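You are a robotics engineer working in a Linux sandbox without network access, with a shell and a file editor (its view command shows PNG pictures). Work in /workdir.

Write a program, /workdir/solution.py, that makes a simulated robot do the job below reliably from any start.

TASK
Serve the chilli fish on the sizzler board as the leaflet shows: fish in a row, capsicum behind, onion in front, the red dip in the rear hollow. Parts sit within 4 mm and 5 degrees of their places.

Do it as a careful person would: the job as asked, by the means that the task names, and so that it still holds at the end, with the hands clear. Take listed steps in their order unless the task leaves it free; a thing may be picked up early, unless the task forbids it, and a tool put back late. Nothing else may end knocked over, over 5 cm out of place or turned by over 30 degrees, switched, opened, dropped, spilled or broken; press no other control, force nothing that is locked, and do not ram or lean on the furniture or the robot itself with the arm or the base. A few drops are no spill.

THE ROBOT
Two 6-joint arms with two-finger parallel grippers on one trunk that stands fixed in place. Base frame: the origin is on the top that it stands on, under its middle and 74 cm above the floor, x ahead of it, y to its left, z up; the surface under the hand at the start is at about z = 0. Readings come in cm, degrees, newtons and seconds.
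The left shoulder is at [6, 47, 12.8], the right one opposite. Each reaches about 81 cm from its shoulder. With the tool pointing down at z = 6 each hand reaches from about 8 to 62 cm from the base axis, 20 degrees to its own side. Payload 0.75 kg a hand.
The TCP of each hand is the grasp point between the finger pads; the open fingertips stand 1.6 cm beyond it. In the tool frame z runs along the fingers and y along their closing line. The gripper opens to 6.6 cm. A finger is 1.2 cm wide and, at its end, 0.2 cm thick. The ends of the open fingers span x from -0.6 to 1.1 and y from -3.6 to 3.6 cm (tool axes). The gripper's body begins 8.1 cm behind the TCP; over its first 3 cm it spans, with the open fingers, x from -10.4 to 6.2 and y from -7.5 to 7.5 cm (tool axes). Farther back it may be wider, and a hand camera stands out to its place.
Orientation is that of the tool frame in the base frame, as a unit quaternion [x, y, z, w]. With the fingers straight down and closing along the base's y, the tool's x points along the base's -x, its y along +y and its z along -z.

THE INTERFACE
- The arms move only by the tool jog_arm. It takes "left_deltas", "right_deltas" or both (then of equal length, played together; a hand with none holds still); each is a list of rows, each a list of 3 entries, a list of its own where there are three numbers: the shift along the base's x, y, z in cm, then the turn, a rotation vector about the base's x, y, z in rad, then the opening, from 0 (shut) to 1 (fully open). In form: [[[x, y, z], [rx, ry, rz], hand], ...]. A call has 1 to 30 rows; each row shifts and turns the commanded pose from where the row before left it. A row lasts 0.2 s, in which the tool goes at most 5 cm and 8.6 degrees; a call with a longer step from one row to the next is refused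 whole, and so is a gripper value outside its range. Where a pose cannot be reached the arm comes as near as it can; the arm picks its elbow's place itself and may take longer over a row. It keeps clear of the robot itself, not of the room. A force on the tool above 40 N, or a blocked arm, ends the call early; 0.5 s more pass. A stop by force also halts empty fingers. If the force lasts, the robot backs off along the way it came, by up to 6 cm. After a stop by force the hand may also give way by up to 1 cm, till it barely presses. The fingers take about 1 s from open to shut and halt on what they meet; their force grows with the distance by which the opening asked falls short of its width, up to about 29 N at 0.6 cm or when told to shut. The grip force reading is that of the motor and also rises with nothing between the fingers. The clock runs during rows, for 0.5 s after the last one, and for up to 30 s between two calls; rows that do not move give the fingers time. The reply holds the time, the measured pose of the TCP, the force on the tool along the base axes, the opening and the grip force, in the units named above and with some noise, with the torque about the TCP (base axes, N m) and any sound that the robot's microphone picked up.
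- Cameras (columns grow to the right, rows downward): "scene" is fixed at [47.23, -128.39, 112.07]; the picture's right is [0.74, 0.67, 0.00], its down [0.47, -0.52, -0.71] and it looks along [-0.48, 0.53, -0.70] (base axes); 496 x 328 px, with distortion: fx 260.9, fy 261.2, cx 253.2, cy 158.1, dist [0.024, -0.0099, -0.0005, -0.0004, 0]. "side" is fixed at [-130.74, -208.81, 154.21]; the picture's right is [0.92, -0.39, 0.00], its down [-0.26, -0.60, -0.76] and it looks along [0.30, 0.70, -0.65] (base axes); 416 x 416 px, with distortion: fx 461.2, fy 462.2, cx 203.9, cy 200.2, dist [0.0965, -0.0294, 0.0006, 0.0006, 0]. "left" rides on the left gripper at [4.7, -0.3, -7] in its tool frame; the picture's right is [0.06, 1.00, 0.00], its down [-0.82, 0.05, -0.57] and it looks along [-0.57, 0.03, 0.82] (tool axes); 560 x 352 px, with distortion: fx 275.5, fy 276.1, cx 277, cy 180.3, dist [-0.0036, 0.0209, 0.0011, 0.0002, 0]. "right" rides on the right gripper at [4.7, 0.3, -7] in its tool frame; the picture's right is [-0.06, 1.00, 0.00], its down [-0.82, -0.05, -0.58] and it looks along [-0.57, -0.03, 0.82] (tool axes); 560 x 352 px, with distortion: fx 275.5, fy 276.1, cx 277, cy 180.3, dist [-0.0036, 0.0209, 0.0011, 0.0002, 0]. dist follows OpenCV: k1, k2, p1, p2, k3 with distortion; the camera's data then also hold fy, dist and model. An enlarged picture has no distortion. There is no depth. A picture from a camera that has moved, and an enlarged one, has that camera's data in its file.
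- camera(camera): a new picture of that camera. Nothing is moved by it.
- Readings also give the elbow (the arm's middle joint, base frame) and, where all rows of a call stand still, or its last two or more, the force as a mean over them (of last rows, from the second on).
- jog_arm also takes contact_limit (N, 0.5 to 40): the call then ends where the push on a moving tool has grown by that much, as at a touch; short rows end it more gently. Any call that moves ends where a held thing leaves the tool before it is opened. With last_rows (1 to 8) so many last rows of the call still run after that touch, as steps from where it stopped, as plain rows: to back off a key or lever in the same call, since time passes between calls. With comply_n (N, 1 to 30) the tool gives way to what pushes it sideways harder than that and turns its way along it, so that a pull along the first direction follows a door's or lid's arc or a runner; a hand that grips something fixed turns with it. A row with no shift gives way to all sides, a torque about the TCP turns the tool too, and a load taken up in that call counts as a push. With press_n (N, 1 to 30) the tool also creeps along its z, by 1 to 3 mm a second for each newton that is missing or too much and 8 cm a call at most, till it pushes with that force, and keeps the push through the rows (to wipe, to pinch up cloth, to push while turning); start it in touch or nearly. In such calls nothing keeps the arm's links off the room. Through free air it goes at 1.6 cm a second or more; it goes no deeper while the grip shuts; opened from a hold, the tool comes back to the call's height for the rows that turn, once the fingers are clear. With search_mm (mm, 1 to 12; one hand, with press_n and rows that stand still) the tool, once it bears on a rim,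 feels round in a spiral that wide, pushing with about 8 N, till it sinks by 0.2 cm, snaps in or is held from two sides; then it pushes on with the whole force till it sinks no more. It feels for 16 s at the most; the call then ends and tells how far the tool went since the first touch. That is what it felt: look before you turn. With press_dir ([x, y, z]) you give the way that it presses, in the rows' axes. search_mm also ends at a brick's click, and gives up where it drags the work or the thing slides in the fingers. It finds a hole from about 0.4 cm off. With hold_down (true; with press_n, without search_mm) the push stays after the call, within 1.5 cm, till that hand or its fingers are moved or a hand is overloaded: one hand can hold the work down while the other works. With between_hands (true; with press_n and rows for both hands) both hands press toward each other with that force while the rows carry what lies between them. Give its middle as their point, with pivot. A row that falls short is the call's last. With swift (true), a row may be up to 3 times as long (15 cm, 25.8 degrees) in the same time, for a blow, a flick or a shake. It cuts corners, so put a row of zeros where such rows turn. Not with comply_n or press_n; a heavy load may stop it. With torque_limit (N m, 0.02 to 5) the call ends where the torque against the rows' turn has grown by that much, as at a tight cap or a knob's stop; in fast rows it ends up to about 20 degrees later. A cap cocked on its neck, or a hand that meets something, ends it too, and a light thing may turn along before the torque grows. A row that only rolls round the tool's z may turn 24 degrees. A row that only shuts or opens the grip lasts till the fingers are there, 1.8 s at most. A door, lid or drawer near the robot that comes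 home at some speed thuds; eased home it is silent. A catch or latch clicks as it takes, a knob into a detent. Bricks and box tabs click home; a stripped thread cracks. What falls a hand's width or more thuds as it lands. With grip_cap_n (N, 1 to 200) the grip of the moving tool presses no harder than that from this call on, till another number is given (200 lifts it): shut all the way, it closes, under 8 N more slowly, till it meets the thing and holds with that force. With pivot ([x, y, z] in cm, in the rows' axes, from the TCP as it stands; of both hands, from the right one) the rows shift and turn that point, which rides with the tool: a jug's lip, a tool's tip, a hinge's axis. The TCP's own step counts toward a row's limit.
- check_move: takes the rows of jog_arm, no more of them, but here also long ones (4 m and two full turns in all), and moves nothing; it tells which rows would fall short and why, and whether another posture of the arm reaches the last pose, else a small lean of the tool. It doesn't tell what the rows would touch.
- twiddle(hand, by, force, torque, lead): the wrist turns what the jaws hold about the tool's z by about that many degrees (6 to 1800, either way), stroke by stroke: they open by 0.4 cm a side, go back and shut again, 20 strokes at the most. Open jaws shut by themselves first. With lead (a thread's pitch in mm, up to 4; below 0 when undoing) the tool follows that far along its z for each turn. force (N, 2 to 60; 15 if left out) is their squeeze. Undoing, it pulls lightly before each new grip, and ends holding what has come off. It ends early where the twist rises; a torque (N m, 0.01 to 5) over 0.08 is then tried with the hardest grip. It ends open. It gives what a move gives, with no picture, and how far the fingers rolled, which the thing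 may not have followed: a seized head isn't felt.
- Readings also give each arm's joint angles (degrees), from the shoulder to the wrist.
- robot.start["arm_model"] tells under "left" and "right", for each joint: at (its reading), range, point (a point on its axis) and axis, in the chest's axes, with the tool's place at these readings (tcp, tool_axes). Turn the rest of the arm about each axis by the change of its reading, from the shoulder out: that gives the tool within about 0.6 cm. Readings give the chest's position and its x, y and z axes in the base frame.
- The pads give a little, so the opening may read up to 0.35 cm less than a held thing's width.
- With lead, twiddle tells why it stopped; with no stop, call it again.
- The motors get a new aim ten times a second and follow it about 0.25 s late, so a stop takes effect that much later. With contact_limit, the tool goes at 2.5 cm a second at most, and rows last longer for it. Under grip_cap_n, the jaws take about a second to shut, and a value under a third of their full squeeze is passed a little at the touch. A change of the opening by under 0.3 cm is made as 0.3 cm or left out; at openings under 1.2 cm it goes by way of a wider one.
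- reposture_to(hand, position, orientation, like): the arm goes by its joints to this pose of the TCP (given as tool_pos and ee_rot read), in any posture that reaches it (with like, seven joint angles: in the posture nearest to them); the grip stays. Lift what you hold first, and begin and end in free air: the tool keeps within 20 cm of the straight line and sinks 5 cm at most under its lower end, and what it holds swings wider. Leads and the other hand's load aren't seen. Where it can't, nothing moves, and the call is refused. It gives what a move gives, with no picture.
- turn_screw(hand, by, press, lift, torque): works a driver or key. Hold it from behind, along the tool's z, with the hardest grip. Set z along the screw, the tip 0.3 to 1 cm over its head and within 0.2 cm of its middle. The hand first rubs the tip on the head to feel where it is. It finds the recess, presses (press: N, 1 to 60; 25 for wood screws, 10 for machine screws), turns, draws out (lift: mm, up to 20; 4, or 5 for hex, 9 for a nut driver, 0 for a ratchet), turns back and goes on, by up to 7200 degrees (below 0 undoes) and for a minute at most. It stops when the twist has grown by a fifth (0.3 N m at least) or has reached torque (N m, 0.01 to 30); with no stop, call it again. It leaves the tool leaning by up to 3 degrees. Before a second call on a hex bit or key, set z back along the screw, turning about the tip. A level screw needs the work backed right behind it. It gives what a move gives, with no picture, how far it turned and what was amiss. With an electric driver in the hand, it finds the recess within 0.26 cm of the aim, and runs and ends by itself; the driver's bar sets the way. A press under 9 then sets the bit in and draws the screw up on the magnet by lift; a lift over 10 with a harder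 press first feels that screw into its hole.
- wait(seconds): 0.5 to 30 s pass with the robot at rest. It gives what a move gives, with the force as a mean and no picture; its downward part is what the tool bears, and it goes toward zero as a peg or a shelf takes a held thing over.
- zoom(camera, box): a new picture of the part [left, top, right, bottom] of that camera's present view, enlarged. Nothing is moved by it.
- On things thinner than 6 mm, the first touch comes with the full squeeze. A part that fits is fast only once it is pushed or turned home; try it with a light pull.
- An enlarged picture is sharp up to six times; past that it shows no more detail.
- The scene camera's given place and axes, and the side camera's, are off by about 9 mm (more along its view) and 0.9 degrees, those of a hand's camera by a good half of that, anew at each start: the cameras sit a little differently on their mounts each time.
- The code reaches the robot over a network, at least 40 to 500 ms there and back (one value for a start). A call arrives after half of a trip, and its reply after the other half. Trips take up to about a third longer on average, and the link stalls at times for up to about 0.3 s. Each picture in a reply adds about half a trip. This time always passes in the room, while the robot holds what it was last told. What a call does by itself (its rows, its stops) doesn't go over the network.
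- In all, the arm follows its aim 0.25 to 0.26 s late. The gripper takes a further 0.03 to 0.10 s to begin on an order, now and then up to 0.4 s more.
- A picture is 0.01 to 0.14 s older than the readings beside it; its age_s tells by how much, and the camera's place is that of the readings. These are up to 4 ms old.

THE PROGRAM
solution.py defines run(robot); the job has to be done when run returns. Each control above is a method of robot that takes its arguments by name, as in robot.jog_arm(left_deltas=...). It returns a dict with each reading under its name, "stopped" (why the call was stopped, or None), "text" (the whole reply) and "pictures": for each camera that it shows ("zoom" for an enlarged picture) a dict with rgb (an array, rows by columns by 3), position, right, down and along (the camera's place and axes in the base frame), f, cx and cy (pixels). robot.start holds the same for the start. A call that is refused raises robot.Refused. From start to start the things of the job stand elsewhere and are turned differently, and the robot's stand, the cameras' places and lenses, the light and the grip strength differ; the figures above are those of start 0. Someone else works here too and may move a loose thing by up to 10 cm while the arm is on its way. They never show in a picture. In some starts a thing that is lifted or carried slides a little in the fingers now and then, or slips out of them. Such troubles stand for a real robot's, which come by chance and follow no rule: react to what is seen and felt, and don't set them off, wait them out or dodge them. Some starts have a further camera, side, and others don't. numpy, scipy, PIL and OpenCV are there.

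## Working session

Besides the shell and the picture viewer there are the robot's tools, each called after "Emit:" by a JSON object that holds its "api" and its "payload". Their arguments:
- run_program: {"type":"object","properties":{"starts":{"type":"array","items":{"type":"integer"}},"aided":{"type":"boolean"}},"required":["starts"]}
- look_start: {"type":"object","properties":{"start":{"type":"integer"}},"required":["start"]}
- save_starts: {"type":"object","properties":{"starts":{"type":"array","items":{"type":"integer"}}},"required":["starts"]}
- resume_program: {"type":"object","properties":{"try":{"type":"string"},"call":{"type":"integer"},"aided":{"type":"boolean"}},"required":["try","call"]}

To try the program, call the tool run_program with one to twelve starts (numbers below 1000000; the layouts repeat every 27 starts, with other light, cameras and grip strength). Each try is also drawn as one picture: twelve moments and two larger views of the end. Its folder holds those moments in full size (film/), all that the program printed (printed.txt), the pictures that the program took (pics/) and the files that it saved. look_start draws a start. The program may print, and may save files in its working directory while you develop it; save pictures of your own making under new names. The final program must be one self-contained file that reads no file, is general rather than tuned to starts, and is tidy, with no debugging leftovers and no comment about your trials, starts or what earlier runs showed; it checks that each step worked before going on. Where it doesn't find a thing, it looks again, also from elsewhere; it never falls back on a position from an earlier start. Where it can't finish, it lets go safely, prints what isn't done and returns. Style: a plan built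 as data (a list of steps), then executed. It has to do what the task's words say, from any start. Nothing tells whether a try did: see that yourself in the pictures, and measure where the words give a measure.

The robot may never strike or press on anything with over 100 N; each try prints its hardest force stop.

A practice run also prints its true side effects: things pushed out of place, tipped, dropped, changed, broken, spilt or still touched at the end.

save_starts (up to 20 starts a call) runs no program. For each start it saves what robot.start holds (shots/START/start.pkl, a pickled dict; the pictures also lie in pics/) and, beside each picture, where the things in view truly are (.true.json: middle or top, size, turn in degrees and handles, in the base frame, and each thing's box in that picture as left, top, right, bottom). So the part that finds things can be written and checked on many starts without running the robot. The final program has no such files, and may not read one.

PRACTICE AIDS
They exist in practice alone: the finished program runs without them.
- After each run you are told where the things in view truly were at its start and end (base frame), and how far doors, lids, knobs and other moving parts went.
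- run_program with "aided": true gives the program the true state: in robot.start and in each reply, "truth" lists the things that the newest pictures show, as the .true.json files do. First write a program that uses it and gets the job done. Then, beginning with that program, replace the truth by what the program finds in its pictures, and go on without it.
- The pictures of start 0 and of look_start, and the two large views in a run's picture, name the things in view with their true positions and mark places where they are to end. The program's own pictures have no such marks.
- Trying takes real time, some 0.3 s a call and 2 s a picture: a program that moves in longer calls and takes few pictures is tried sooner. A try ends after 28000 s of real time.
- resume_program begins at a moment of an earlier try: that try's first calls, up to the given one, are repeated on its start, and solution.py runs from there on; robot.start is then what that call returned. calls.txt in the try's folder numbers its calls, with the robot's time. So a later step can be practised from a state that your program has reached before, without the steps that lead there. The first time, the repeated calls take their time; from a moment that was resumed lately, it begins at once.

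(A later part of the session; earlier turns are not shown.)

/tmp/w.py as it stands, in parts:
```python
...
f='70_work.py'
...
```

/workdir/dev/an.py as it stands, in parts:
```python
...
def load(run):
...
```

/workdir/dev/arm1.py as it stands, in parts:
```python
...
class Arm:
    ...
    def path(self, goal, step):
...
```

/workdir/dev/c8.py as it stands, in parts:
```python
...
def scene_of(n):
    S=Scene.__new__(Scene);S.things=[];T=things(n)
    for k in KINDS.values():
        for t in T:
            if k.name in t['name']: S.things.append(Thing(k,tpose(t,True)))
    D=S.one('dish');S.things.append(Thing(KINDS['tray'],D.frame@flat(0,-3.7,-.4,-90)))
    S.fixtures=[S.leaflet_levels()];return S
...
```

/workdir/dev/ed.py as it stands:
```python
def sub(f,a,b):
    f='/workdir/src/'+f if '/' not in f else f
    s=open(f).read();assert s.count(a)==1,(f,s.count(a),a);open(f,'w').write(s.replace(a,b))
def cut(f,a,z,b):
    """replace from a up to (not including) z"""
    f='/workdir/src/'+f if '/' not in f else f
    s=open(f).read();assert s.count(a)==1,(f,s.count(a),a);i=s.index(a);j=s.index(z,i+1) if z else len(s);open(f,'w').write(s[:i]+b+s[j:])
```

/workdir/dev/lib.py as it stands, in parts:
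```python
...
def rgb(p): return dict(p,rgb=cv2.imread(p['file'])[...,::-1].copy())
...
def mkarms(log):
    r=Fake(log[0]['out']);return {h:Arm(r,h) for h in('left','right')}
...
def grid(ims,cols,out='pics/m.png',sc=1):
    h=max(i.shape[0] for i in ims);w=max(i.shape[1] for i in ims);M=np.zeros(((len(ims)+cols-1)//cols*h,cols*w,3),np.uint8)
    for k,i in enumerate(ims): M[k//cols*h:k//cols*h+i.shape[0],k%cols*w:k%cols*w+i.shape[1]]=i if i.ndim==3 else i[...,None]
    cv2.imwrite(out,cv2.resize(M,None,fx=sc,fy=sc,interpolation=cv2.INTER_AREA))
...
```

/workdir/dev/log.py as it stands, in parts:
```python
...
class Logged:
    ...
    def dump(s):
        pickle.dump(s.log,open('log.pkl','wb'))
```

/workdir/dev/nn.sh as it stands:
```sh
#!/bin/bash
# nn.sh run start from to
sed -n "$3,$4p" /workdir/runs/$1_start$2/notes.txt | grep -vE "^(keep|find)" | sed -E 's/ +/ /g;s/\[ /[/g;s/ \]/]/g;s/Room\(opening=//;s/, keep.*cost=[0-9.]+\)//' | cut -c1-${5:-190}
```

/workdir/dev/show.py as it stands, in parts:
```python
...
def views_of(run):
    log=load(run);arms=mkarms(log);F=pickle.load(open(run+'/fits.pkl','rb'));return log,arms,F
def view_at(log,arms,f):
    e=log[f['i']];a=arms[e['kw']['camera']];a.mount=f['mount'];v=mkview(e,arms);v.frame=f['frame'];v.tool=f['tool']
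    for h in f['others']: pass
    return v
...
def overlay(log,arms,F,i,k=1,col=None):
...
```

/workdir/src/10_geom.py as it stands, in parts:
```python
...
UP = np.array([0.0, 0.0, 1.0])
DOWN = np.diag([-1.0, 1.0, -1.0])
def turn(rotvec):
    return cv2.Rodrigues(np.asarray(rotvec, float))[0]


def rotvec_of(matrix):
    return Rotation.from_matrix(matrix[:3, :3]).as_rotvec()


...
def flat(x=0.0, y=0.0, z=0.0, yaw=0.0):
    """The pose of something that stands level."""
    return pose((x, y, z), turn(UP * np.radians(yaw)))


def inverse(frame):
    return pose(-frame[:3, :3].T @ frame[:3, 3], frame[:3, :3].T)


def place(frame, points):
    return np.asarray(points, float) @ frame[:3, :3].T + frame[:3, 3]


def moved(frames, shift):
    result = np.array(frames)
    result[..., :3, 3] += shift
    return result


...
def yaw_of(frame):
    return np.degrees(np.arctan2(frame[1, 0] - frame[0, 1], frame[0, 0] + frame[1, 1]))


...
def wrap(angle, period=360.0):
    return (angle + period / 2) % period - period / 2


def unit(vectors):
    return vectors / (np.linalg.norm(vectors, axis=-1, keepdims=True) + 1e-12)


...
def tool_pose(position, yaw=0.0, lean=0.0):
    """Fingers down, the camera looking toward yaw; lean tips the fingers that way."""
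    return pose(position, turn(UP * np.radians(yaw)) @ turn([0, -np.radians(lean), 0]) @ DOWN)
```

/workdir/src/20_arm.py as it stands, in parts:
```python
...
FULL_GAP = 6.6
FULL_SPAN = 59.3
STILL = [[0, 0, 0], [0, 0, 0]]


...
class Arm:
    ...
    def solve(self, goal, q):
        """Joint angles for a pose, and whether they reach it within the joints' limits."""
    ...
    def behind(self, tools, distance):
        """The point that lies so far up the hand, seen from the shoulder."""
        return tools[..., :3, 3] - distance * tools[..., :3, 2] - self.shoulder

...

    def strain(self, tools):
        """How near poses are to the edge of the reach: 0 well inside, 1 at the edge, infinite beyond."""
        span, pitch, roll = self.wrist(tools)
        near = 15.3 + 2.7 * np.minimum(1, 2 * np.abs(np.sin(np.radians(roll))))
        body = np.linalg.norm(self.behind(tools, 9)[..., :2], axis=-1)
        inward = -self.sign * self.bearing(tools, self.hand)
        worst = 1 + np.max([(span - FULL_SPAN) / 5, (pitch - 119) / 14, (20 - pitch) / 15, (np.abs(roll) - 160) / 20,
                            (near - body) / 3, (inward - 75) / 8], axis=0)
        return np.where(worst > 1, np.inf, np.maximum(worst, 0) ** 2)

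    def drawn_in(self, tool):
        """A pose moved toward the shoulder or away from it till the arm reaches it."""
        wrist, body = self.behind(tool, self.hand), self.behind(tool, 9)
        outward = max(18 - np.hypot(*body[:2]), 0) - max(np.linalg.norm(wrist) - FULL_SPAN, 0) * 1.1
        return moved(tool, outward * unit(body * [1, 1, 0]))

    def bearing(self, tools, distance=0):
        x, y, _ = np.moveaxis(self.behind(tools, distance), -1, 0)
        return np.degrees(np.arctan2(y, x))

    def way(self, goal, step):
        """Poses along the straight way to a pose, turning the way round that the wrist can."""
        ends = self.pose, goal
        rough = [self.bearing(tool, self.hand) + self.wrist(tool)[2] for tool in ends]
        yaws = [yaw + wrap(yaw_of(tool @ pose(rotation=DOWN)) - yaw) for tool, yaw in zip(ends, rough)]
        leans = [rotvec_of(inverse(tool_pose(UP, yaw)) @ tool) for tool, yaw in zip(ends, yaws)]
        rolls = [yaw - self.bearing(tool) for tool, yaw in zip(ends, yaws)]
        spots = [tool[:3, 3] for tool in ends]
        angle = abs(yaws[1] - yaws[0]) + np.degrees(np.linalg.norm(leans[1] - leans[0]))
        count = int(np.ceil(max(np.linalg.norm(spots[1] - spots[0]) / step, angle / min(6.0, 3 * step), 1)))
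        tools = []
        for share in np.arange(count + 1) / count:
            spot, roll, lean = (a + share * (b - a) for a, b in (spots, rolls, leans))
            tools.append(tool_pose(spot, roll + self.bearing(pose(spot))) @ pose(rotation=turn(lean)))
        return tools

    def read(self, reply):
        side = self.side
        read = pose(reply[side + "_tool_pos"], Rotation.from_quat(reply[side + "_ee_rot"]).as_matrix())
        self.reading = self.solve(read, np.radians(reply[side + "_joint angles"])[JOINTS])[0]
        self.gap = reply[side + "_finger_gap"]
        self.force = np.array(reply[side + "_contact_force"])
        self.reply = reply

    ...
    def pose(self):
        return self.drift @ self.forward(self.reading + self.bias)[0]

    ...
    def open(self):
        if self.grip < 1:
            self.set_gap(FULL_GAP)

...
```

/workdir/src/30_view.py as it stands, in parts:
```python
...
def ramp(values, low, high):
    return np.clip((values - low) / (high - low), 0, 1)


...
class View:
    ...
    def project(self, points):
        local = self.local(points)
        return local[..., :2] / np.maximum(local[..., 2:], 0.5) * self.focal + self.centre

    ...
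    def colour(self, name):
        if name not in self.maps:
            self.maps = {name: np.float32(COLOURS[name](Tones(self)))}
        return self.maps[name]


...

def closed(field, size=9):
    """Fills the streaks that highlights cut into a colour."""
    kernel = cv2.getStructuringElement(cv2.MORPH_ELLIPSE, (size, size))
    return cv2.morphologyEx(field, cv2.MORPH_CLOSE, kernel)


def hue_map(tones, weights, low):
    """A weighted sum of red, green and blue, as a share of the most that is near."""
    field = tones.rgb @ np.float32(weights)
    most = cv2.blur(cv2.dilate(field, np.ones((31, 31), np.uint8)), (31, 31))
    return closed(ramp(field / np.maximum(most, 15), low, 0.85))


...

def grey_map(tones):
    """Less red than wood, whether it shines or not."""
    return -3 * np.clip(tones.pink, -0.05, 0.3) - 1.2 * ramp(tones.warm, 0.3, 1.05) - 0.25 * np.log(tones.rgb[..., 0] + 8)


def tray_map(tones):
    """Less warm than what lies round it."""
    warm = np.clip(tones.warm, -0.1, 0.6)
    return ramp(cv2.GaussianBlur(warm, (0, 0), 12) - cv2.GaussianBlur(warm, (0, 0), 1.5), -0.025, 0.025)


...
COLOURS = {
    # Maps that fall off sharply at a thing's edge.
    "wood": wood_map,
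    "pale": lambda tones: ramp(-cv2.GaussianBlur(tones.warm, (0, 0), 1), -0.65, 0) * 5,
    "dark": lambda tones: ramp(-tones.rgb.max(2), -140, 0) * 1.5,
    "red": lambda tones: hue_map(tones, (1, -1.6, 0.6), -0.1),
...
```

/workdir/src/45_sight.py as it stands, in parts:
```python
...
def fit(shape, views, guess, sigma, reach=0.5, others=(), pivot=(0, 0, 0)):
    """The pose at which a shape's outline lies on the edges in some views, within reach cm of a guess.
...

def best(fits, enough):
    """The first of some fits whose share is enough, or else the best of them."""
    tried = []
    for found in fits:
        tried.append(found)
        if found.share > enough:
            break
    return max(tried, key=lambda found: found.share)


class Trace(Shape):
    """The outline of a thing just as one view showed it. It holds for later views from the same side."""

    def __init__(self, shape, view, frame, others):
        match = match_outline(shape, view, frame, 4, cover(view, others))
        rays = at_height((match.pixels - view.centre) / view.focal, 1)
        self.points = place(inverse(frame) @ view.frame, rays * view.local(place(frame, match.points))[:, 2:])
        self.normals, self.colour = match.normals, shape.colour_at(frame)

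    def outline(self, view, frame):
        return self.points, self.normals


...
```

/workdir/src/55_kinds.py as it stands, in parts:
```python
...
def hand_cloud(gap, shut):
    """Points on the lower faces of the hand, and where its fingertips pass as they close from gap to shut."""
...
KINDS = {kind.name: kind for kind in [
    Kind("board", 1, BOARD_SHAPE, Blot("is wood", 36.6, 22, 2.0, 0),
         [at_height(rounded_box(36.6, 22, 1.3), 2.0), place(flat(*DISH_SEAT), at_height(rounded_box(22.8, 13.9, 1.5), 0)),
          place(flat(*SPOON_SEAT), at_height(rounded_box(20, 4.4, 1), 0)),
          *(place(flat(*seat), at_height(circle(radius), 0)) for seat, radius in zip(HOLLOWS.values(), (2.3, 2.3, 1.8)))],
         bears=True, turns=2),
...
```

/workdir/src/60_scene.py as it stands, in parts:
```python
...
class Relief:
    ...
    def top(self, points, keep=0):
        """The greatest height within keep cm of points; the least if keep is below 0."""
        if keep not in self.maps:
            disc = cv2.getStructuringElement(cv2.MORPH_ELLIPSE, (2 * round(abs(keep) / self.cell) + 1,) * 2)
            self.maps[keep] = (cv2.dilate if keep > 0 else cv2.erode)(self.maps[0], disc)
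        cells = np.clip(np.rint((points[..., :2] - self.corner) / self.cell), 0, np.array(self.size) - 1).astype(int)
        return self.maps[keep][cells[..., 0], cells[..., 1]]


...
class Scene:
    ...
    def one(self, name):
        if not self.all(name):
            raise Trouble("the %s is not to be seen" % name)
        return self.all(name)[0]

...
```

```bash
cd /workdir; cat dev/sm.py; python3 dev/sm.py 020 43:698,43:701,43:704,43:706 -n 2; dev/nn.sh 020 43 560 573; grep -h "spoon" runs/020_start*/notes.txt | grep -E "measure" | sed -E 's/ +/ /g;s/\[ /[/g;s/ \]/]/g' | awk '$8+0>1 || 1' | grep -E "1\.[2-5][0-9]*\] " | cut -c1-120 | head -70
```

```text
"""sm.py PREFIX start:idx ... [-c colour]"""
from show import *
a=sys.argv[2:];col=None;cols=None;sc=1
if '-c' in a: i=a.index('-c');col=a[i+1];del a[i:i+2]
if '-n' in a: i=a.index('-n');cols=int(a[i+1]);del a[i:i+2]
I=[];c={}
for x in a:
    n,ids=x.split(':');run=glob.glob('runs/%s_start%s'%(sys.argv[1],n))[0]
    if n not in c: c={n:views_of(run)}
    log,arms,F=c[n]
    for i in map(int,ids.split(',')):
        if any(f['i']==i for f in F): I.append(overlay(log,arms,F,i,1,col))
        else: I.append(img(mkview(log[i],arms)))
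cols=cols or (2 if len(I)<5 else 3);grid(I,cols,sc=min(1,1400/560/cols))
 align dish 0.64 11 0.12 [0.01 -0.11 -0. 0.01 0. -0.05]
 align board 0.63 13 0.26 [-0. 0.04 0.02 0.06 -0.03 -0.06]
 put [0.07 -0.23 -2.6 0.03 -0.01 -0.17] 0.11
 feel 0.86 23 0.13 [0. -0.03 0.02 -0.21 0.42 0.17] tilt 0.9 gap 1.33 TRUE-est [0.14 -0.33 0.4] yaw -0.2 tilt 1 pic 691
 align dish 0.45 11 0.14 [-0.04 0.06 -0.01 -0.06 0.02 0.09]
 align board 0.72 15 0.27 [-0.05 -0.02 -0.01 -0.09 0. -0.07]
 put [-0.11 -0.05 -0.93 0.09 -0.19 -0.28] 0.03
 set [0.06 0.05 -0.09 0.18 0.01 0.21] [-1.6 -1.2 0.1]
 align dish 0.99 40 0.09 [0.03 -0.01 -0. 0.08 -0.02 -0.1]
 align board 0.96 77 0.07 [0.01 0.1 0. 0.12 0.28 0.11]
 measure spoon 0.83 87 0.03 [26.34 8.21 1.4] -97.3 TRUE-est [0. 0.11 -0.01] yaw -0.4 tilt 0 pic 699
CHECK spoon 1 0.43 -0.6 t=1253 (0.3 -0.0 0.0|-1|0)
LEG left [2.3 0. 0.9] 1.40 tip 0.40 lean 0 cost 5.0 [26.34 8.21] -> [26.38 8.64 1.4] -96 tilt 0
 align dish 0.55 11 0.18 [0.05 -0.05 0.06 -0.05 -0.32 -0.01]
 measure spoon 0.75 87 0.03 [24.39 2.79 1.43] -93.7 TRUE-est [-0.02 -0.14 -0.04] yaw 0.5 tilt 0 pic 1698
 measure spoon 0.83 87 0.03 [24.26 2.71 1.31] -93.9 TRUE-est [0.11 -0.05 0.08] yaw 0.7 tilt 0 pic 1700
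 measure spoon 0.80 87 0.03 [24.35 2.72 1.34] -93.7 TRUE-est [0.02 -0.06 0.05] yaw 0.6 tilt 0 pic 1703
 measure spoon 0.73 87 0.03 [24.41 3.35 1.42] -93.3 TRUE-est [-0.04 -0.29 -0.03] yaw 0.1 tilt 0 pic 1729
 measure spoon 0.80 87 0.03 [24.26 3.11 1.44] -93.6 TRUE-est [0.12 -0.05 -0.05] yaw 0.5 tilt 0 pic 1731
 measure spoon 0.77 87 0.03 [24.17 2.61 1.38] -97.9 TRUE-est [-0. -0.16 0.01] yaw 0.7 tilt 0 pic 1802
 measure spoon 0.75 87 0.03 [24.53 3.01 1.41] -94.1 TRUE-est [-0.06 -0.06 -0.02] yaw -0.1 tilt 0 pic 1827
 measure spoon 0.74 87 0.04 [24.55 3.04 1.35] -94.2 TRUE-est [-0.08 -0.08 0.04] yaw -0.0 tilt 0 pic 1863
 measure spoon 0.83 87 0.03 [28.45 3.45 1.46] -92.7 TRUE-est [0.06 0.1 -0.07] yaw -0.3 tilt 0 pic 817
 measure spoon 0.82 87 0.02 [28.45 3.45 1.46] -92.7 TRUE-est [0.06 0.12 -0.07] yaw -0.3 tilt 0 pic 938
 measure spoon 0.78 87 0.03 [22.46 2.02 1.36] -92.7 TRUE-est [0.02 -0.01 0.03] yaw -0.2 tilt 0 pic 714
 measure spoon 0.83 87 0.03 [22.47 2.05 1.33] -92.5 TRUE-est [0. -0.04 0.06] yaw -0.5 tilt 0 pic 716
 measure spoon 0.85 87 0.03 [22.49 2.09 1.32] -92.7 TRUE-est [-0.01 -0.08 0.07] yaw -0.2 tilt 0 pic 719
 measure spoon 0.78 87 0.04 [22.49 2.53 1.47] -93.2 TRUE-est [0.09 0.08 -0.08] yaw 0.3 tilt 0 pic 747
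 measure spoon 0.81 87 0.03 [22.51 2.62 1.37] -93.2 TRUE-est [0.07 -0.01 0.02] yaw 0.3 tilt 0 pic 813
 measure spoon 0.85 87 0.03 [26.8 7.5 1.42] -82.1 TRUE-est [0.05 0.16 -0.03] yaw -0.8 tilt 0 pic 805
 measure spoon 0.83 87 0.03 [26.67 7.54 1.37] -82.3 TRUE-est [0.18 0.12 0.02] yaw -0.5 tilt 0 pic 807
 measure spoon 0.78 87 0.03 [26.77 7.57 1.4] -82.2 TRUE-est [0.08 0.09 -0.01] yaw -0.7 tilt 0 pic 810
 measure spoon 0.80 87 0.03 [27.15 7.6 1.48] -84.8 TRUE-est [0.1 0.16 -0.09] yaw -0.0 tilt 0 pic 838
 measure spoon 0.83 87 0.03 [27.15 7.6 1.47] -84.8 TRUE-est [0.1 0.16 -0.08] yaw 0.0 tilt 0 pic 903
 measure spoon 0.73 87 0.03 [28.89 13. 1.38] -96.5 TRUE-est [0.05 0.12 0.01] yaw -0.7 tilt 0 pic 871
 measure spoon 0.76 87 0.03 [29.01 14.14 1.34] -97.3 TRUE-est [-0.07 0.08 0.05] yaw 0.2 tilt 0 pic 898
 measure spoon 0.75 87 0.03 [29.07 14.21 1.36] -97.1 TRUE-est [-0.12 0.01 0.03] yaw -0.1 tilt 0 pic 900
 measure spoon 0.79 87 0.03 [28.88 13.39 1.4] -96.7 TRUE-est [-0.03 0.03 -0.01] yaw -0.4 tilt 0 pic 928
 measure spoon 0.77 87 0.03 [28.97 13.47 1.46] -96.4 TRUE-est [-0.12 -0.04 -0.07] yaw -0.7 tilt 0 pic 930
 measure spoon 0.75 87 0.03 [28.84 13.34 1.46] -96.6 TRUE-est [0.01 0.08 -0.07] yaw -0.5 tilt 0 pic 1065
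 measure spoon 0.79 87 0.03 [28.08 12.84 1.49] -87.8 TRUE-est [-0.04 0.08 -0.1] yaw 0.5 tilt 0 pic 893
 measure spoon 0.79 87 0.03 [27.9 12.91 1.41] -88.2 TRUE-est [0.14 0.01 -0.02] yaw 0.9 tilt 0 pic 895
 measure spoon 0.80 87 0.03 [28.04 12.88 1.38] -88.2 TRUE-est [-0.01 0.04 0.01] yaw 0.9 tilt 0 pic 898
 measure spoon 0.76 87 0.03 [28.23 13.07 1.43] -88.5 TRUE-est [0.01 0.05 -0.04] yaw 0.2 tilt 0 pic 927
 measure spoon 0.75 87 0.03 [28.26 13.08 1.4] -88.2 TRUE-est [-0.02 0.04 -0.01] yaw -0.1 tilt 0 pic 930
 measure spoon 0.77 87 0.03 [28.27 13.06 1.42] -88.1 TRUE-est [-0.03 0.06 -0.03] yaw -0.2 tilt 0 pic 1002
 measure spoon 0.83 87 0.03 [26.34 8.21 1.4] -97.3 TRUE-est [0. 0.11 -0.01] yaw -0.4 tilt 0 pic 699
 measure spoon 0.83 87 0.03 [26.34 8.24 1.42] -97.4 TRUE-est [-0.01 0.1 -0.03] yaw -0.4 tilt 0 pic 741
 measure spoon 0.82 87 0.03 [26.48 8.78 1.42] -96.9 TRUE-est [0.05 0.06 -0.03] yaw 0.1 tilt 0 pic 768
 measure spoon 0.83 87 0.03 [26.47 8.78 1.41] -96.9 TRUE-est [0.06 0.06 -0.02] yaw 0.1 tilt 0 pic 834
 measure spoon 0.70 87 0.03 [28.26 11.84 1.45] -83.4 TRUE-est [-0.02 -0.02 -0.06] yaw 0.2 tilt 0 pic 910
 measure spoon 0.71 87 0.03 [28.26 11.82 1.45] -83.3 TRUE-est [-0.03 0.01 -0.06] yaw 0.2 tilt 0 pic 973
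 measure spoon 0.70 87 0.04 [26.69 11.94 1.34] -87.5 TRUE-est [-0.06 -0.28 0.05] yaw 0.9 tilt 0 pic 946
 measure spoon 0.72 87 0.04 [26.73 11.85 1.37] -87.8 TRUE-est [-0.11 -0.18 0.02] yaw 1.3 tilt 0 pic 1017
 measure spoon 0.83 84 0.03 [26.22 17.68 1.49] -92.6 TRUE-est [0.04 0.14 -0.1] yaw -0.1 tilt 0 pic 782
 measure spoon 0.84 83 0.03 [26.21 17.67 1.5] -92.6 TRUE-est [0.05 0.15 -0.11] yaw -0.0 tilt 0 pic 845Traceback (most recent call last):
  File "/workdir/dev/sm.py", line 8, in <module>
    n,ids=x.split(':');run=glob.glob('runs/%s_start%s'%(sys.argv[1],n))[0]
    ^^^^^
ValueError: too many values to unpack (expected 2)
```

View /workdir/pics/m.png

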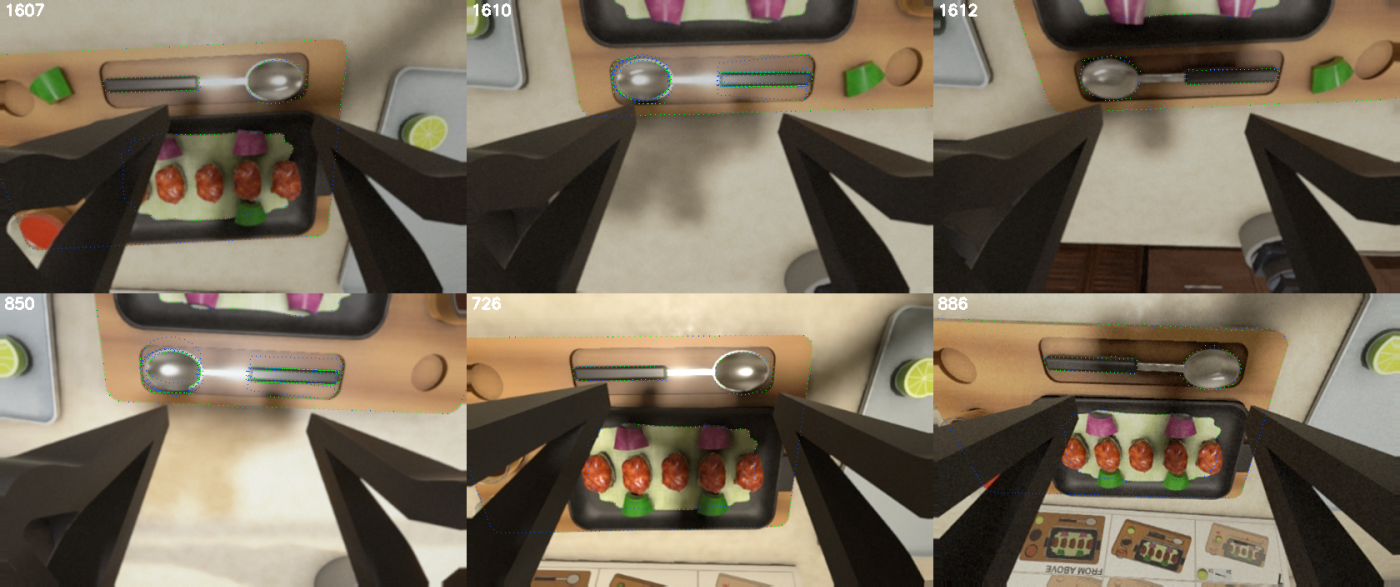

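```bash
cd /workdir; python3 dev/sm.py 020 43:691,701,704,706 45:946,1017 -n 3
```

```text
(no output)
```

View /workdir/pics/m.png

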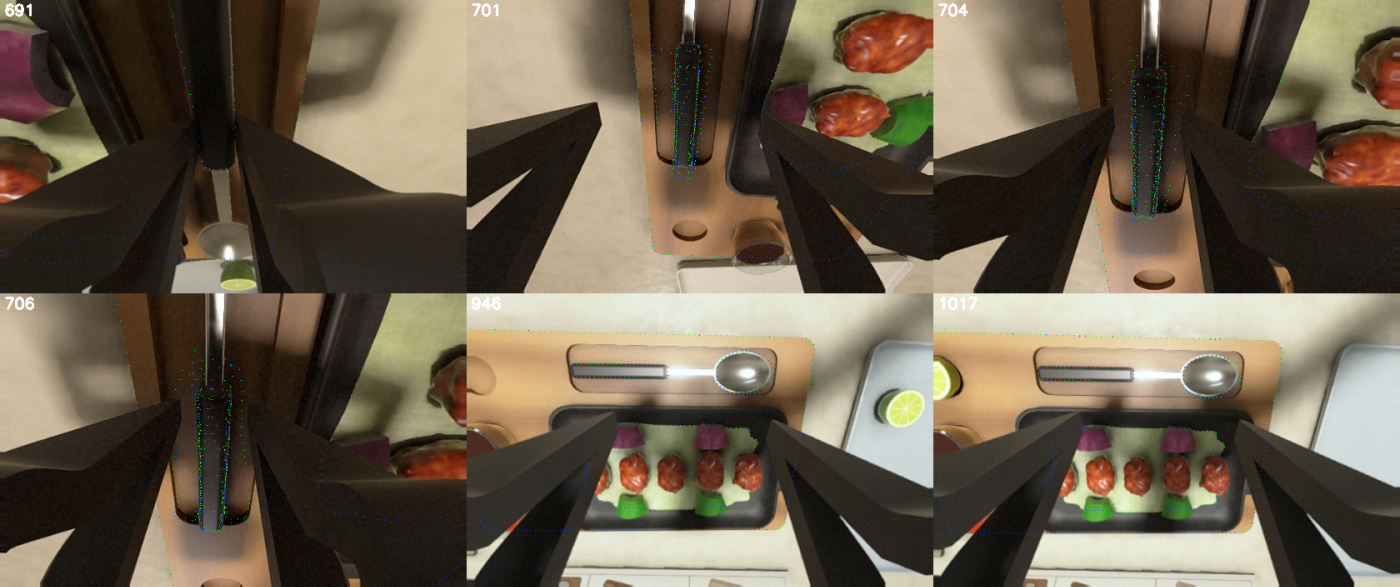

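```bash
cd /workdir; cat dev/show.py; dev/nn.sh 020 45 745 765 | grep -B3 -A1 "pic 946"; dev/nn.sh 020 33 1200 1300 | grep -B2  "pic 1729"
```

```text
from lib import *
def views_of(run):
    log=load(run);arms=mkarms(log);F=pickle.load(open(run+'/fits.pkl','rb'));return log,arms,F
def view_at(log,arms,f):
    e=log[f['i']];a=arms[e['kw']['camera']];a.mount=f['mount'];v=mkview(e,arms);v.frame=f['frame'];v.tool=f['tool']
    for h in f['others']: pass
    return v
def shape_of(f):
    sh=KINDS[f['kind']].shape
    if f.get('trace'): t=Trace.__new__(Trace);t.points,t.normals=f['trace'];t.colour=sh.colour;return t
    return sh
def overlay(log,arms,F,i,k=1,col=None):
    fs=[f for f in F if f['i']==i];v=view_at(log,arms,fs[0])
    im=img(v) if col is None else cv2.cvtColor(np.uint8(np.clip(v.colour(col),0,1)*255),cv2.COLOR_GRAY2BGR)
    im=cv2.resize(im,None,fx=k,fy=k,interpolation=cv2.INTER_CUBIC)
    for f in fs:
        v.frame=f['frame'];sh=shape_of(f);fr=f['found'][0];P,N=sh.outline(v,fr)
        mask=np.zeros(v.hidden.shape,np.uint8)
        for h in f['others']: cv2.fillConvexPoly(mask,np.int32(np.clip(h,-20000,20000)),1)
        m=match_outline(sh,v,fr,4,np.maximum(v.hidden,cv2.dilate(mask,np.ones((5,5),np.uint8))))
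        dots(im,v.project(place(fr,P)),(255,80,0),k);dots(im,m.pixels,(0,255,0),k)
    cv2.putText(im,str(i),(5,18),0,.6,(255,255,255),2);return im
if __name__=='__main__':
    run=sorted(glob.glob('runs/*'+sys.argv[1]))[-1];log,arms,F=views_of(run)
    I=[int(x) for x in sys.argv[2:]];grid([overlay(log,arms,F,i) for i in I],2 if len(I)>1 else 1)
 set [-0.05 -0.05 -0.25 -0.17 0. 0.02] [0.8 -0.9 7.6]
 align dish 0.98 43 0.08 [0.09 -0.03 0.03 0.19 -0.04 -0.53]
 align board 0.98 86 0.07 [0. 0.14 0. 0.05 0.19 0.01]
 measure spoon 0.70 87 0.04 [26.69 11.94 1.34] -87.5 TRUE-est [-0.06 -0.28 0.05] yaw 0.9 tilt 0 pic 946
CHECK spoon 1 0.20 0.1 t=1680 (0.1 0.1 0.0|1|0)
 align dish 0.99 42 0.08 [-0.07 0.07 -0.03 -0.05 0.16 0.09]
 align board 0.93 86 0.05 [0. 0.01 -0.01 -0.03 0.02 -0.]
 measure spoon 0.73 87 0.03 [24.41 3.35 1.42] -93.3 TRUE-est [-0.04 -0.29 -0.03] yaw 0.1 tilt 0 pic 1729
```

```bash
cd /workdir; cat > /tmp/z1.py <<'E'
import sys;sys.path.insert(0,'/workdir/dev')
from show import *
I=[]
for n,i in ((45,946),(33,1729),(51,782),(44,910)):
    log,arms,F=views_of('runs/020_start%d'%n);f=[f for f in F if f['i']==i][-1];v=view_at(log,arms,f);c=v.project(place(f['found'][0],[0,0,1]))
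    k=5;im=overlay(log,arms,F,i,k);x,y=np.int32(c*k);I.append(cv2.getRectSubPix(im,(1400,330),(float(x),float(y))))
grid(I,1)
E
python3 /tmp/z1.py
```

```text
(no output)
```

View /workdir/pics/m.png

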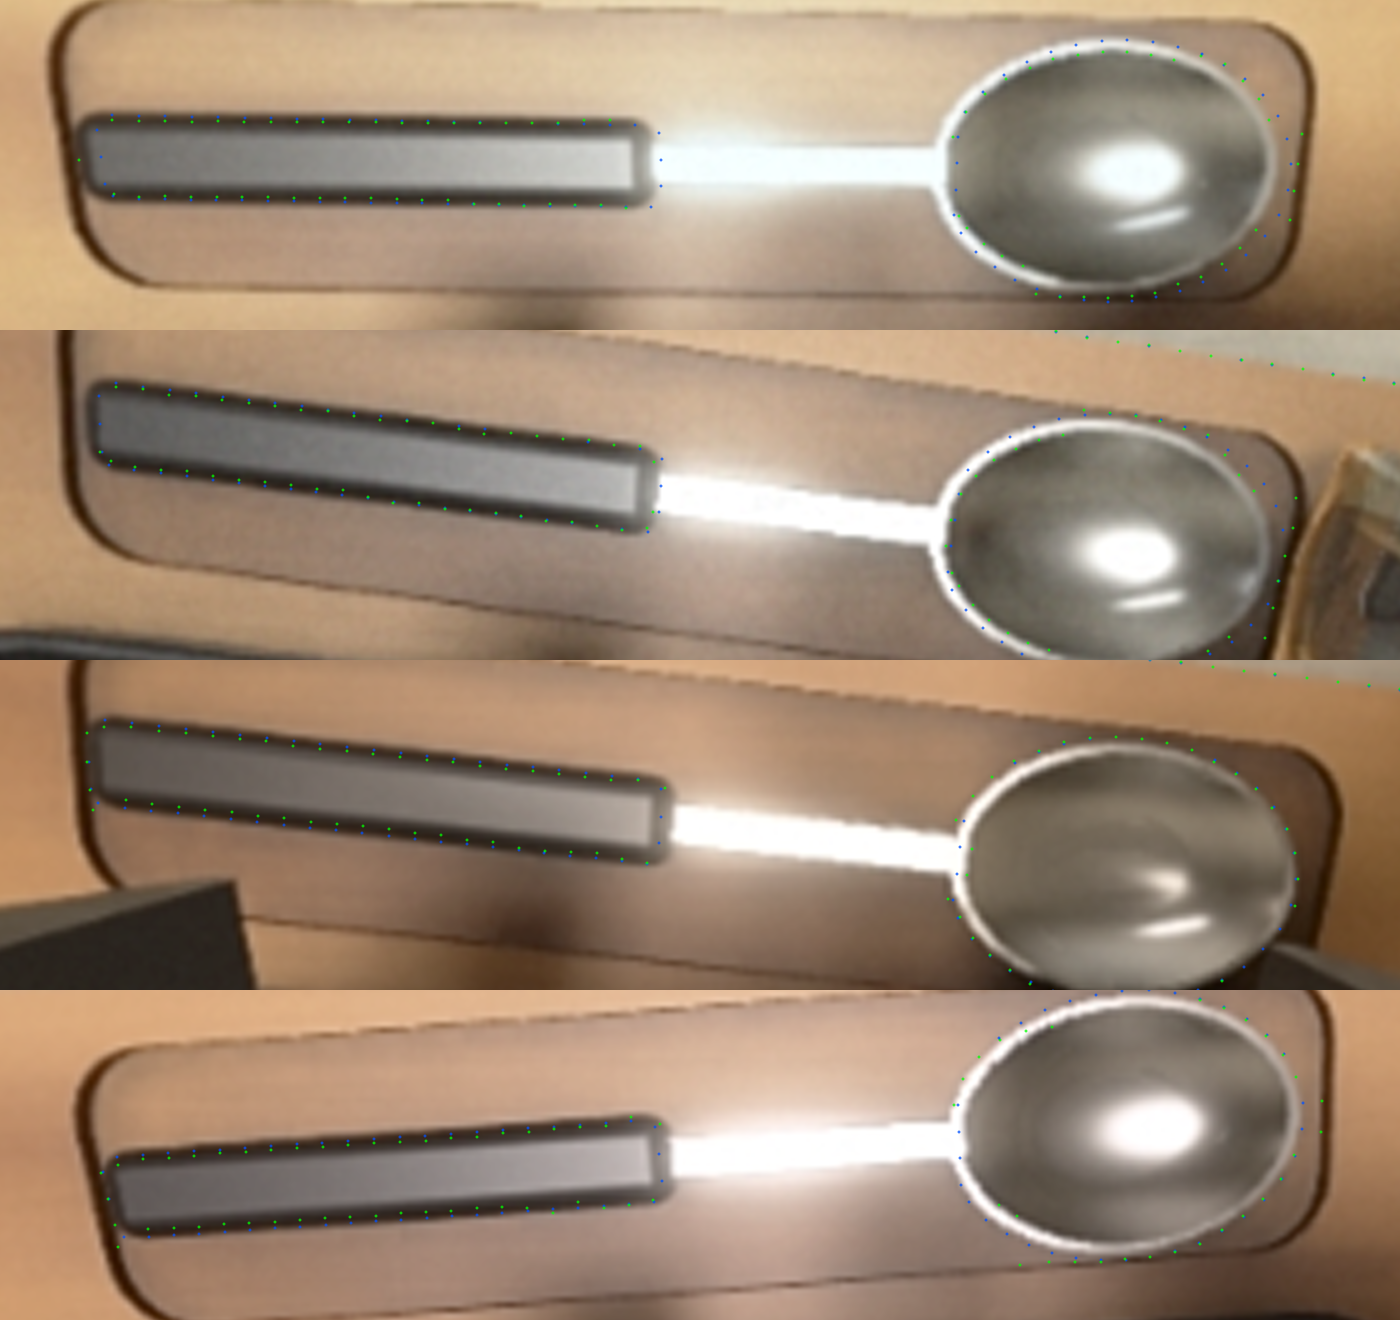

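```bash
cd /workdir; cat > dev/y3.py <<'E'
from show import *
import lib,re,os
lib.note=lambda *a:None
def cases():
    if os.path.exists('/tmp/sp.pkl'): return pickle.load(open('/tmp/sp.pkl','rb'))
    C=[]
    for run in sorted(glob.glob('runs/019_*')+glob.glob('runs/020_*')):
        log,arms,F=views_of(run)
        for l in open(run+'/notes.txt'):
            m=re.match(r'\s+(measure|home) spoon ([\d.]+) (\d+) ([\d.]+) \[([^\]]*)\] (\S+) TRUE-est \[([^\]]*)\] yaw (\S+) tilt (\d+) pic (\d+)',l)
            if not m: continue
            p=np.array(m[5].split(),float);e=np.array(m[7].split(),float)
            if p[2]<1.1 or p[2]>1.7 or int(m[9])>1: continue
            f=[f for f in F if f['i']==int(m[10]) and f['kind']=='spoon'];v=copy.copy(view_at(log,arms,f[0]));v.arm=None
            mask=np.zeros(v.hidden.shape,np.uint8)
            for h in f[0]['others']: cv2.fillConvexPoly(mask,np.int32(np.clip(h,-20000,20000)),1)
            v.hidden=np.maximum(v.hidden,mask)
            C.append((run[-9:],m[1],int(m[10]),v,flat(*(p+e)[:2],1.4,float(m[6])+float(m[8]))))
    pickle.dump(C,open('/tmp/sp.pkl','wb'));return C
def trial(name,shape=None,show=False):
    k=KINDS['spoon'];R={'measure':[],'home':[]};rng=np.random.default_rng(0)
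    for run,what,i,v,T in CS:
        v.maps={}
        for s in (-.35,.35):
            f=fit(shape or k.shape,[v],T@flat(s,rng.normal()*.1),(0.6, 0.6, 0.12, 0.01, 0.01, 0.2),.7,(),k.middle);d=inverse(T)@f.frame
            R[what].append([d[0,3],d[1,3],yaw_of(d),f.share])
            if show and abs(d[0,3])>.2: print('   ',run,what,i,np.array(R[what][-1]))
    for w in R:
        a=np.array(R[w]);print(name,w,len(a),'mean',a.mean(0),'sd',a.std(0),'max along %.2f'%abs(a[:,0]).max(),'min share %.2f'%a[:,3].min())
CS=cases()
def ridge(tones,size=7):
    b=np.log(tones.rgb[...,2]+8);return cv2.morphologyEx(b,cv2.MORPH_TOPHAT,cv2.getStructuringElement(cv2.MORPH_ELLIPSE,(size,size)))
if __name__=='__main__':
    trial('now')
    for w in (.7,1.5,3):
        COLOURS['grey']=lambda t:grey_map(t)+w*ridge(t);trial('ridge %.1f'%w)
E
time python3 dev/y3.py
```

```text
now measure 132 mean [ 0.004 -0.01  -0.076  0.777] sd [0.1   0.082 0.455 0.045] max along 0.30 min share 0.67
now home 72 mean [-0.018  0.039  0.138  0.747] sd [0.168 0.059 0.527 0.07 ] max along 0.76 min share 0.58
ridge 0.7 measure 132 mean [ 0.019 -0.012 -0.05   0.821] sd [0.069 0.081 0.43  0.042] max along 0.15 min share 0.71
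ridge 0.7 home 72 mean [-0.025  0.042  0.18   0.757] sd [0.147 0.056 0.452 0.063] max along 0.58 min share 0.61
ridge 1.5 measure 132 mean [ 0.023 -0.011 -0.039  0.824] sd [0.068 0.081 0.428 0.051] max along 0.15 min share 0.68
ridge 1.5 home 72 mean [-0.05   0.037  0.232  0.747] sd [0.154 0.056 0.466 0.062] max along 0.58 min share 0.52
ridge 3.0 measure 132 mean [ 0.032 -0.009 -0.011  0.81 ] sd [0.069 0.079 0.438 0.06 ] max along 0.15 min share 0.64
ridge 3.0 home 72 mean [-0.088  0.026  0.321  0.716] sd [0.163 0.061 0.544 0.075] max along 0.58 min share 0.48
real	0m9.082s
user	0m9.057s
sys	0m0.297s
```

```bash
cd /workdir; cp -r src old/src_020; cat > /tmp/e2.py <<'E'
import sys; sys.path.insert(0,'dev')
from ed import *
f='src/30_view.py'
cut(f,'def grey_map','def tray_map','''def grey_map(tones):
    """Less red than wood, whether it shines or not; a thin, bright rim counts most."""
    rim = cv2.morphologyEx(np.log(tones.rgb[..., 2] + 8), cv2.MORPH_TOPHAT, disc(7))
    grey = -3 * np.clip(tones.pink, -0.05, 0.3) - 1.2 * ramp(tones.warm, 0.3, 1.05)
    return grey + 0.8 * rim - 0.25 * np.log(tones.rgb[..., 0] + 8)


''')
cut(f,'def closed','def hue_map','''def disc(size):
    return cv2.getStructuringElement(cv2.MORPH_ELLIPSE, (size, size))


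def closed(field, size=9):
    """Fills the streaks that highlights cut into a colour."""
    return cv2.morphologyEx(field, cv2.MORPH_CLOSE, disc(size))


''')
f='src/60_scene.py'
sub(f,'''            disc = cv2.getStructuringElement(cv2.MORPH_ELLIPSE, (2 * round(abs(keep) / self.cell) + 1,) * 2)
            self.maps[keep] = (cv2.dilate if keep > 0 else cv2.erode)(self.maps[0], disc)
''','''            spread = cv2.dilate if keep > 0 else cv2.erode
            self.maps[keep] = spread(self.maps[0], disc(2 * round(abs(keep) / self.cell) + 1))
''')
f='src/45_sight.py'
cut(f,'def best(','class Trace','''def best(fits, enough):
    """Goes through fits till the share is enough. A later one is preferred only if it is clearly better."""
    found = None
    for other in fits:
        if found is None or other.share > min(found.share + 0.08, max(found.share * 1.05, enough + 0.03)):
            found = other
        if found.share > enough:
            break
    return found


''')
sub(f,'if found is None or other.share > min(found.share + 0.08, max(found.share * 1.05, enough + 0.03)):','if found is None or other.share > found.share + 0.07:')
f='src/20_arm.py'
sub(f,'''        inward = -self.sign * self.bearing(tools, self.hand)
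''','')
sub(f,'(near - body) / 3, (inward - 75) / 8], axis=0)','(near - body) / 3, self.overturn(tools) / 8], axis=0)')
sub(f,'''    def strain(self, tools):''','''    def overturn(self, tools):
        """By how many degrees poses would turn the shoulder too far inward."""
        return -self.sign * self.bearing(tools, self.hand) - np.degrees(self.bias[0]) - FULL_TURN

    def strain(self, tools):''')
sub(f,'FULL_SPAN = 59.3\n','FULL_SPAN = 59.3\nFULL_TURN = 75.3\n')
cut(f,'    def drawn_in','    def bearing','''    def drawn_in(self, tool):
        """A pose moved toward the shoulder, away from it or round it till the arm reaches it."""
        wrist, body = self.behind(tool, self.hand), self.behind(tool, 9)
        outward = max(18 - np.hypot(*body[:2]), 0) - max(np.linalg.norm(wrist) - FULL_SPAN, 0) * 1.1
        back = self.sign * np.radians(max(self.overturn(tool), 0))
        return moved(tool, outward * unit(body * [1, 1, 0]) + back * np.cross(UP, wrist))

''')
cut(f,'    def way(','    def read(','''    def way(self, goal, step):
        """Poses along the straight way to a pose, turning the way round that the wrist can.

        A shut hand's lean turns along with it, which keeps what it holds level; an open hand's does not.
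        """
        ends, along = (self.pose, goal), float(self.grip == 0)
        rough = [self.bearing(tool, self.hand) + self.wrist(tool)[2] for tool in ends]
        yaws = [yaw + wrap(yaw_of(tool @ pose(rotation=DOWN)) - yaw) for tool, yaw in zip(ends, rough)]
        rolls = [yaw - self.bearing(tool) for tool, yaw in zip(ends, yaws)]
        leans = [rotvec_of(inverse(tool_pose(UP, yaw - roll * (1 - along))) @ tool @ flat(yaw=roll * (1 - along)))
                 for tool, yaw, roll in zip(ends, yaws, rolls)]
        spots = [tool[:3, 3] for tool in ends]
        angle = abs(yaws[1] - yaws[0]) + np.degrees(np.linalg.norm(leans[1] - leans[0]))
        count = int(np.ceil(max(np.linalg.norm(spots[1] - spots[0]) / step, angle / min(6.0, 3 * step), 1)))
        tools = []
        for share in np.arange(count + 1) / count:
            spot, roll, lean = (a + share * (b - a) for a, b in (spots, rolls, leans))
            level = tool_pose(spot, self.bearing(pose(spot)) + roll * along)
            tools.append(level @ pose(rotation=turn(lean)) @ flat(yaw=roll * (along - 1)))
        return tools

''')
E
python3 /tmp/e2.py; cat > /tmp/t1.py <<'E'
import sys;sys.path.insert(0,'/workdir/dev')
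from lib import *
log=load('runs/020_start39');A=mkarms(log);a=A['left']
rng=np.random.default_rng(0)
def rnd():
    while 1:
        t=tool_pose((rng.uniform(20,52),rng.uniform(-15,55),rng.uniform(5,18)),rng.uniform(-180,180),rng.choice([-30,-20,-10,0,10,20,30]))
        if a.strain(t)<1: return t
def setpose(t):
    q=np.radians([0,20,80,0,80,0]);q[0]=-np.radians(a.bearing(t,a.hand));q[5]=np.radians(a.wrist(t)[2])
    for s in (1,-1):
        q2,ok=a.solve(t,q*[1,1,1,1,1,s])
        if ok: a.reading=q2;return True
for grip in (0,1):
    a.grip=grip;bad=0;n=0;err=0;q1=0
    rng=np.random.default_rng(0)
    for k in range(300):
        s,g=rnd(),rnd()
        if not setpose(s): continue
        T=a.way(g,2.5);err=max(err,abs(T[0]-s).max(),abs(T[-1]-g).max());q=a.reading;n+=1
        for t in T:
            q,ok=a.solve(a.drawn_in(t),q);q1=max(q1,np.degrees(q[0]))
            if not ok: bad+=1;break
    print(grip,n,bad,err,q1)
print(np.degrees(a.range))
E
python3 /tmp/t1.py
```

```text
0 300 0 0.000985469809108963 75.2925955909526
1 300 0 0.000985469809108963 75.29258635195903
[[-175.  175.]
 [-104.   70.]
 [   2.  178.]
 [-175.  175.]
 [-105.  126.]
 [-175.  175.]]
```

```bash
cd /workdir; cat > /tmp/t2.py <<'E'
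import sys;sys.path.insert(0,'/workdir/dev')
from c8 import *
L=load('runs/020_start39');A=mkarms(L);a=A['left'];a.read(L[798]['out']);S=scene_of(12)
t=S.one('chilli dip');print(t.frame[:3,3],a.pose[:3,3],yaw_of(a.pose@pose(rotation=DOWN)),np.degrees(a.reading))
relief=S.relief()
for g in t.kind.grips:
  if abs(g.tool[2,0])<.45: continue
  for yaw in range(0,360,15):
    aim=t.frame@flat(yaw=yaw)@g.tool
    if np.isinf(max(a.strain(aim),a.strain(moved(aim,5*UP)))): continue
    goal=aim@pose((0,0,-6));r=''
    for a.grip in (0,1):
        tools=a.way(goal,2.5);points=hand_cloud(6.6,6.6);lifts=[]
        for tool in tools:
            spots=place(a.drawn_in(moved(tool,3*UP)),points)-3*UP;lifts.append(max((relief.top(spots,1.2)+1.5-spots[:,2]).max(),0))
        lifts=ndimage.maximum_filter1d(lifts,3);q=a.reading;res='ok'
        for tool,l in zip(tools,lifts):
            T=a.drawn_in(moved(tool,l*UP));q,ok=a.solve(T,q)
            if not ok: res='BAD q%s span %.1f'%(np.degrees(q).round(),a.wrist(T)[0]);break
        r+=' | %s lift %.1f'%(res,max(lifts))
    if 'BAD' in r: print('%.2f'%g.tool[2,0],yaw,'strain %.2f %.2f'%(a.strain(aim),a.strain(goal)),r)
E
python3 /tmp/t2.py
```

```text
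[48.6 36.9  0.4] [46.97 35.93  7.72] -164.91773207980665 [  20.043   11.483  106.427  -13.517   51.219 -137.438]
0.50 45 strain 0.00 0.26  | BAD q[ 22.  42.  35. -19. 127. -40.] span 59.3 lift 11.4 | BAD q[ 21.  42.  35. -17. 128. -40.] span 59.3 lift 11.4
0.50 60 strain 0.00 0.60  | BAD q[ 20.  42.  35. -17. 127. -37.] span 59.3 lift 11.2 | BAD q[ 18.  41.  35. -10. 127. -38.] span 59.3 lift 11.2
0.50 75 strain 0.01 1.00  | BAD q[ 19.  43.  35. -15. 126. -33.] span 59.3 lift 10.1 | BAD q[ 15.  45.  35.  -3. 126. -19.] span 59.3 lift 9.5
0.50 90 strain 0.00 0.93  | BAD q[ 15.  45.  35.  -6. 127. -13.] span 59.3 lift 10.4 | BAD q[ 12.  45.  35.   3. 126.  -5.] span 59.3 lift 10.4
0.50 105 strain 0.00 0.50  | BAD q[ 13.  45.  35.  -2. 128.  -4.] span 59.3 lift 11.3 | BAD q[  8.  44.  35.  10. 126.   9.] span 59.3 lift 9.8
0.50 120 strain 0.00 0.18  | BAD q[ 12.  44.  38.   0. 126.  -1.] span 58.9 lift 9.1 | ok lift 5.2
0.50 225 strain 0.00 0.26  | BAD q[ 22.  42.  35. -19. 127. -40.] span 59.3 lift 11.4 | BAD q[ 21.  42.  35. -17. 128. -40.] span 59.3 lift 11.4
0.50 240 strain 0.00 0.60  | BAD q[ 20.  42.  35. -17. 127. -37.] span 59.3 lift 11.2 | BAD q[ 18.  41.  35. -10. 127. -38.] span 59.3 lift 11.2
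0.50 255 strain 0.01 1.00  | BAD q[ 19.  43.  35. -15. 126. -33.] span 59.3 lift 10.1 | BAD q[ 15.  45.  35.  -3. 126. -19.] span 59.3 lift 9.5
0.50 270 strain 0.00 0.93  | BAD q[ 15.  45.  35.  -6. 127. -13.] span 59.3 lift 10.4 | BAD q[ 12.  45.  35.   3. 126.  -5.] span 59.3 lift 10.4
0.50 285 strain 0.00 0.50  | BAD q[ 13.  45.  35.  -2. 128.  -4.] span 59.3 lift 11.3 | BAD q[  8.  44.  35.  10. 126.   9.] span 59.3 lift 9.8
0.50 300 strain 0.00 0.18  | BAD q[ 12.  44.  38.   0. 126.  -1.] span 58.9 lift 9.1 | ok lift 5.2
```

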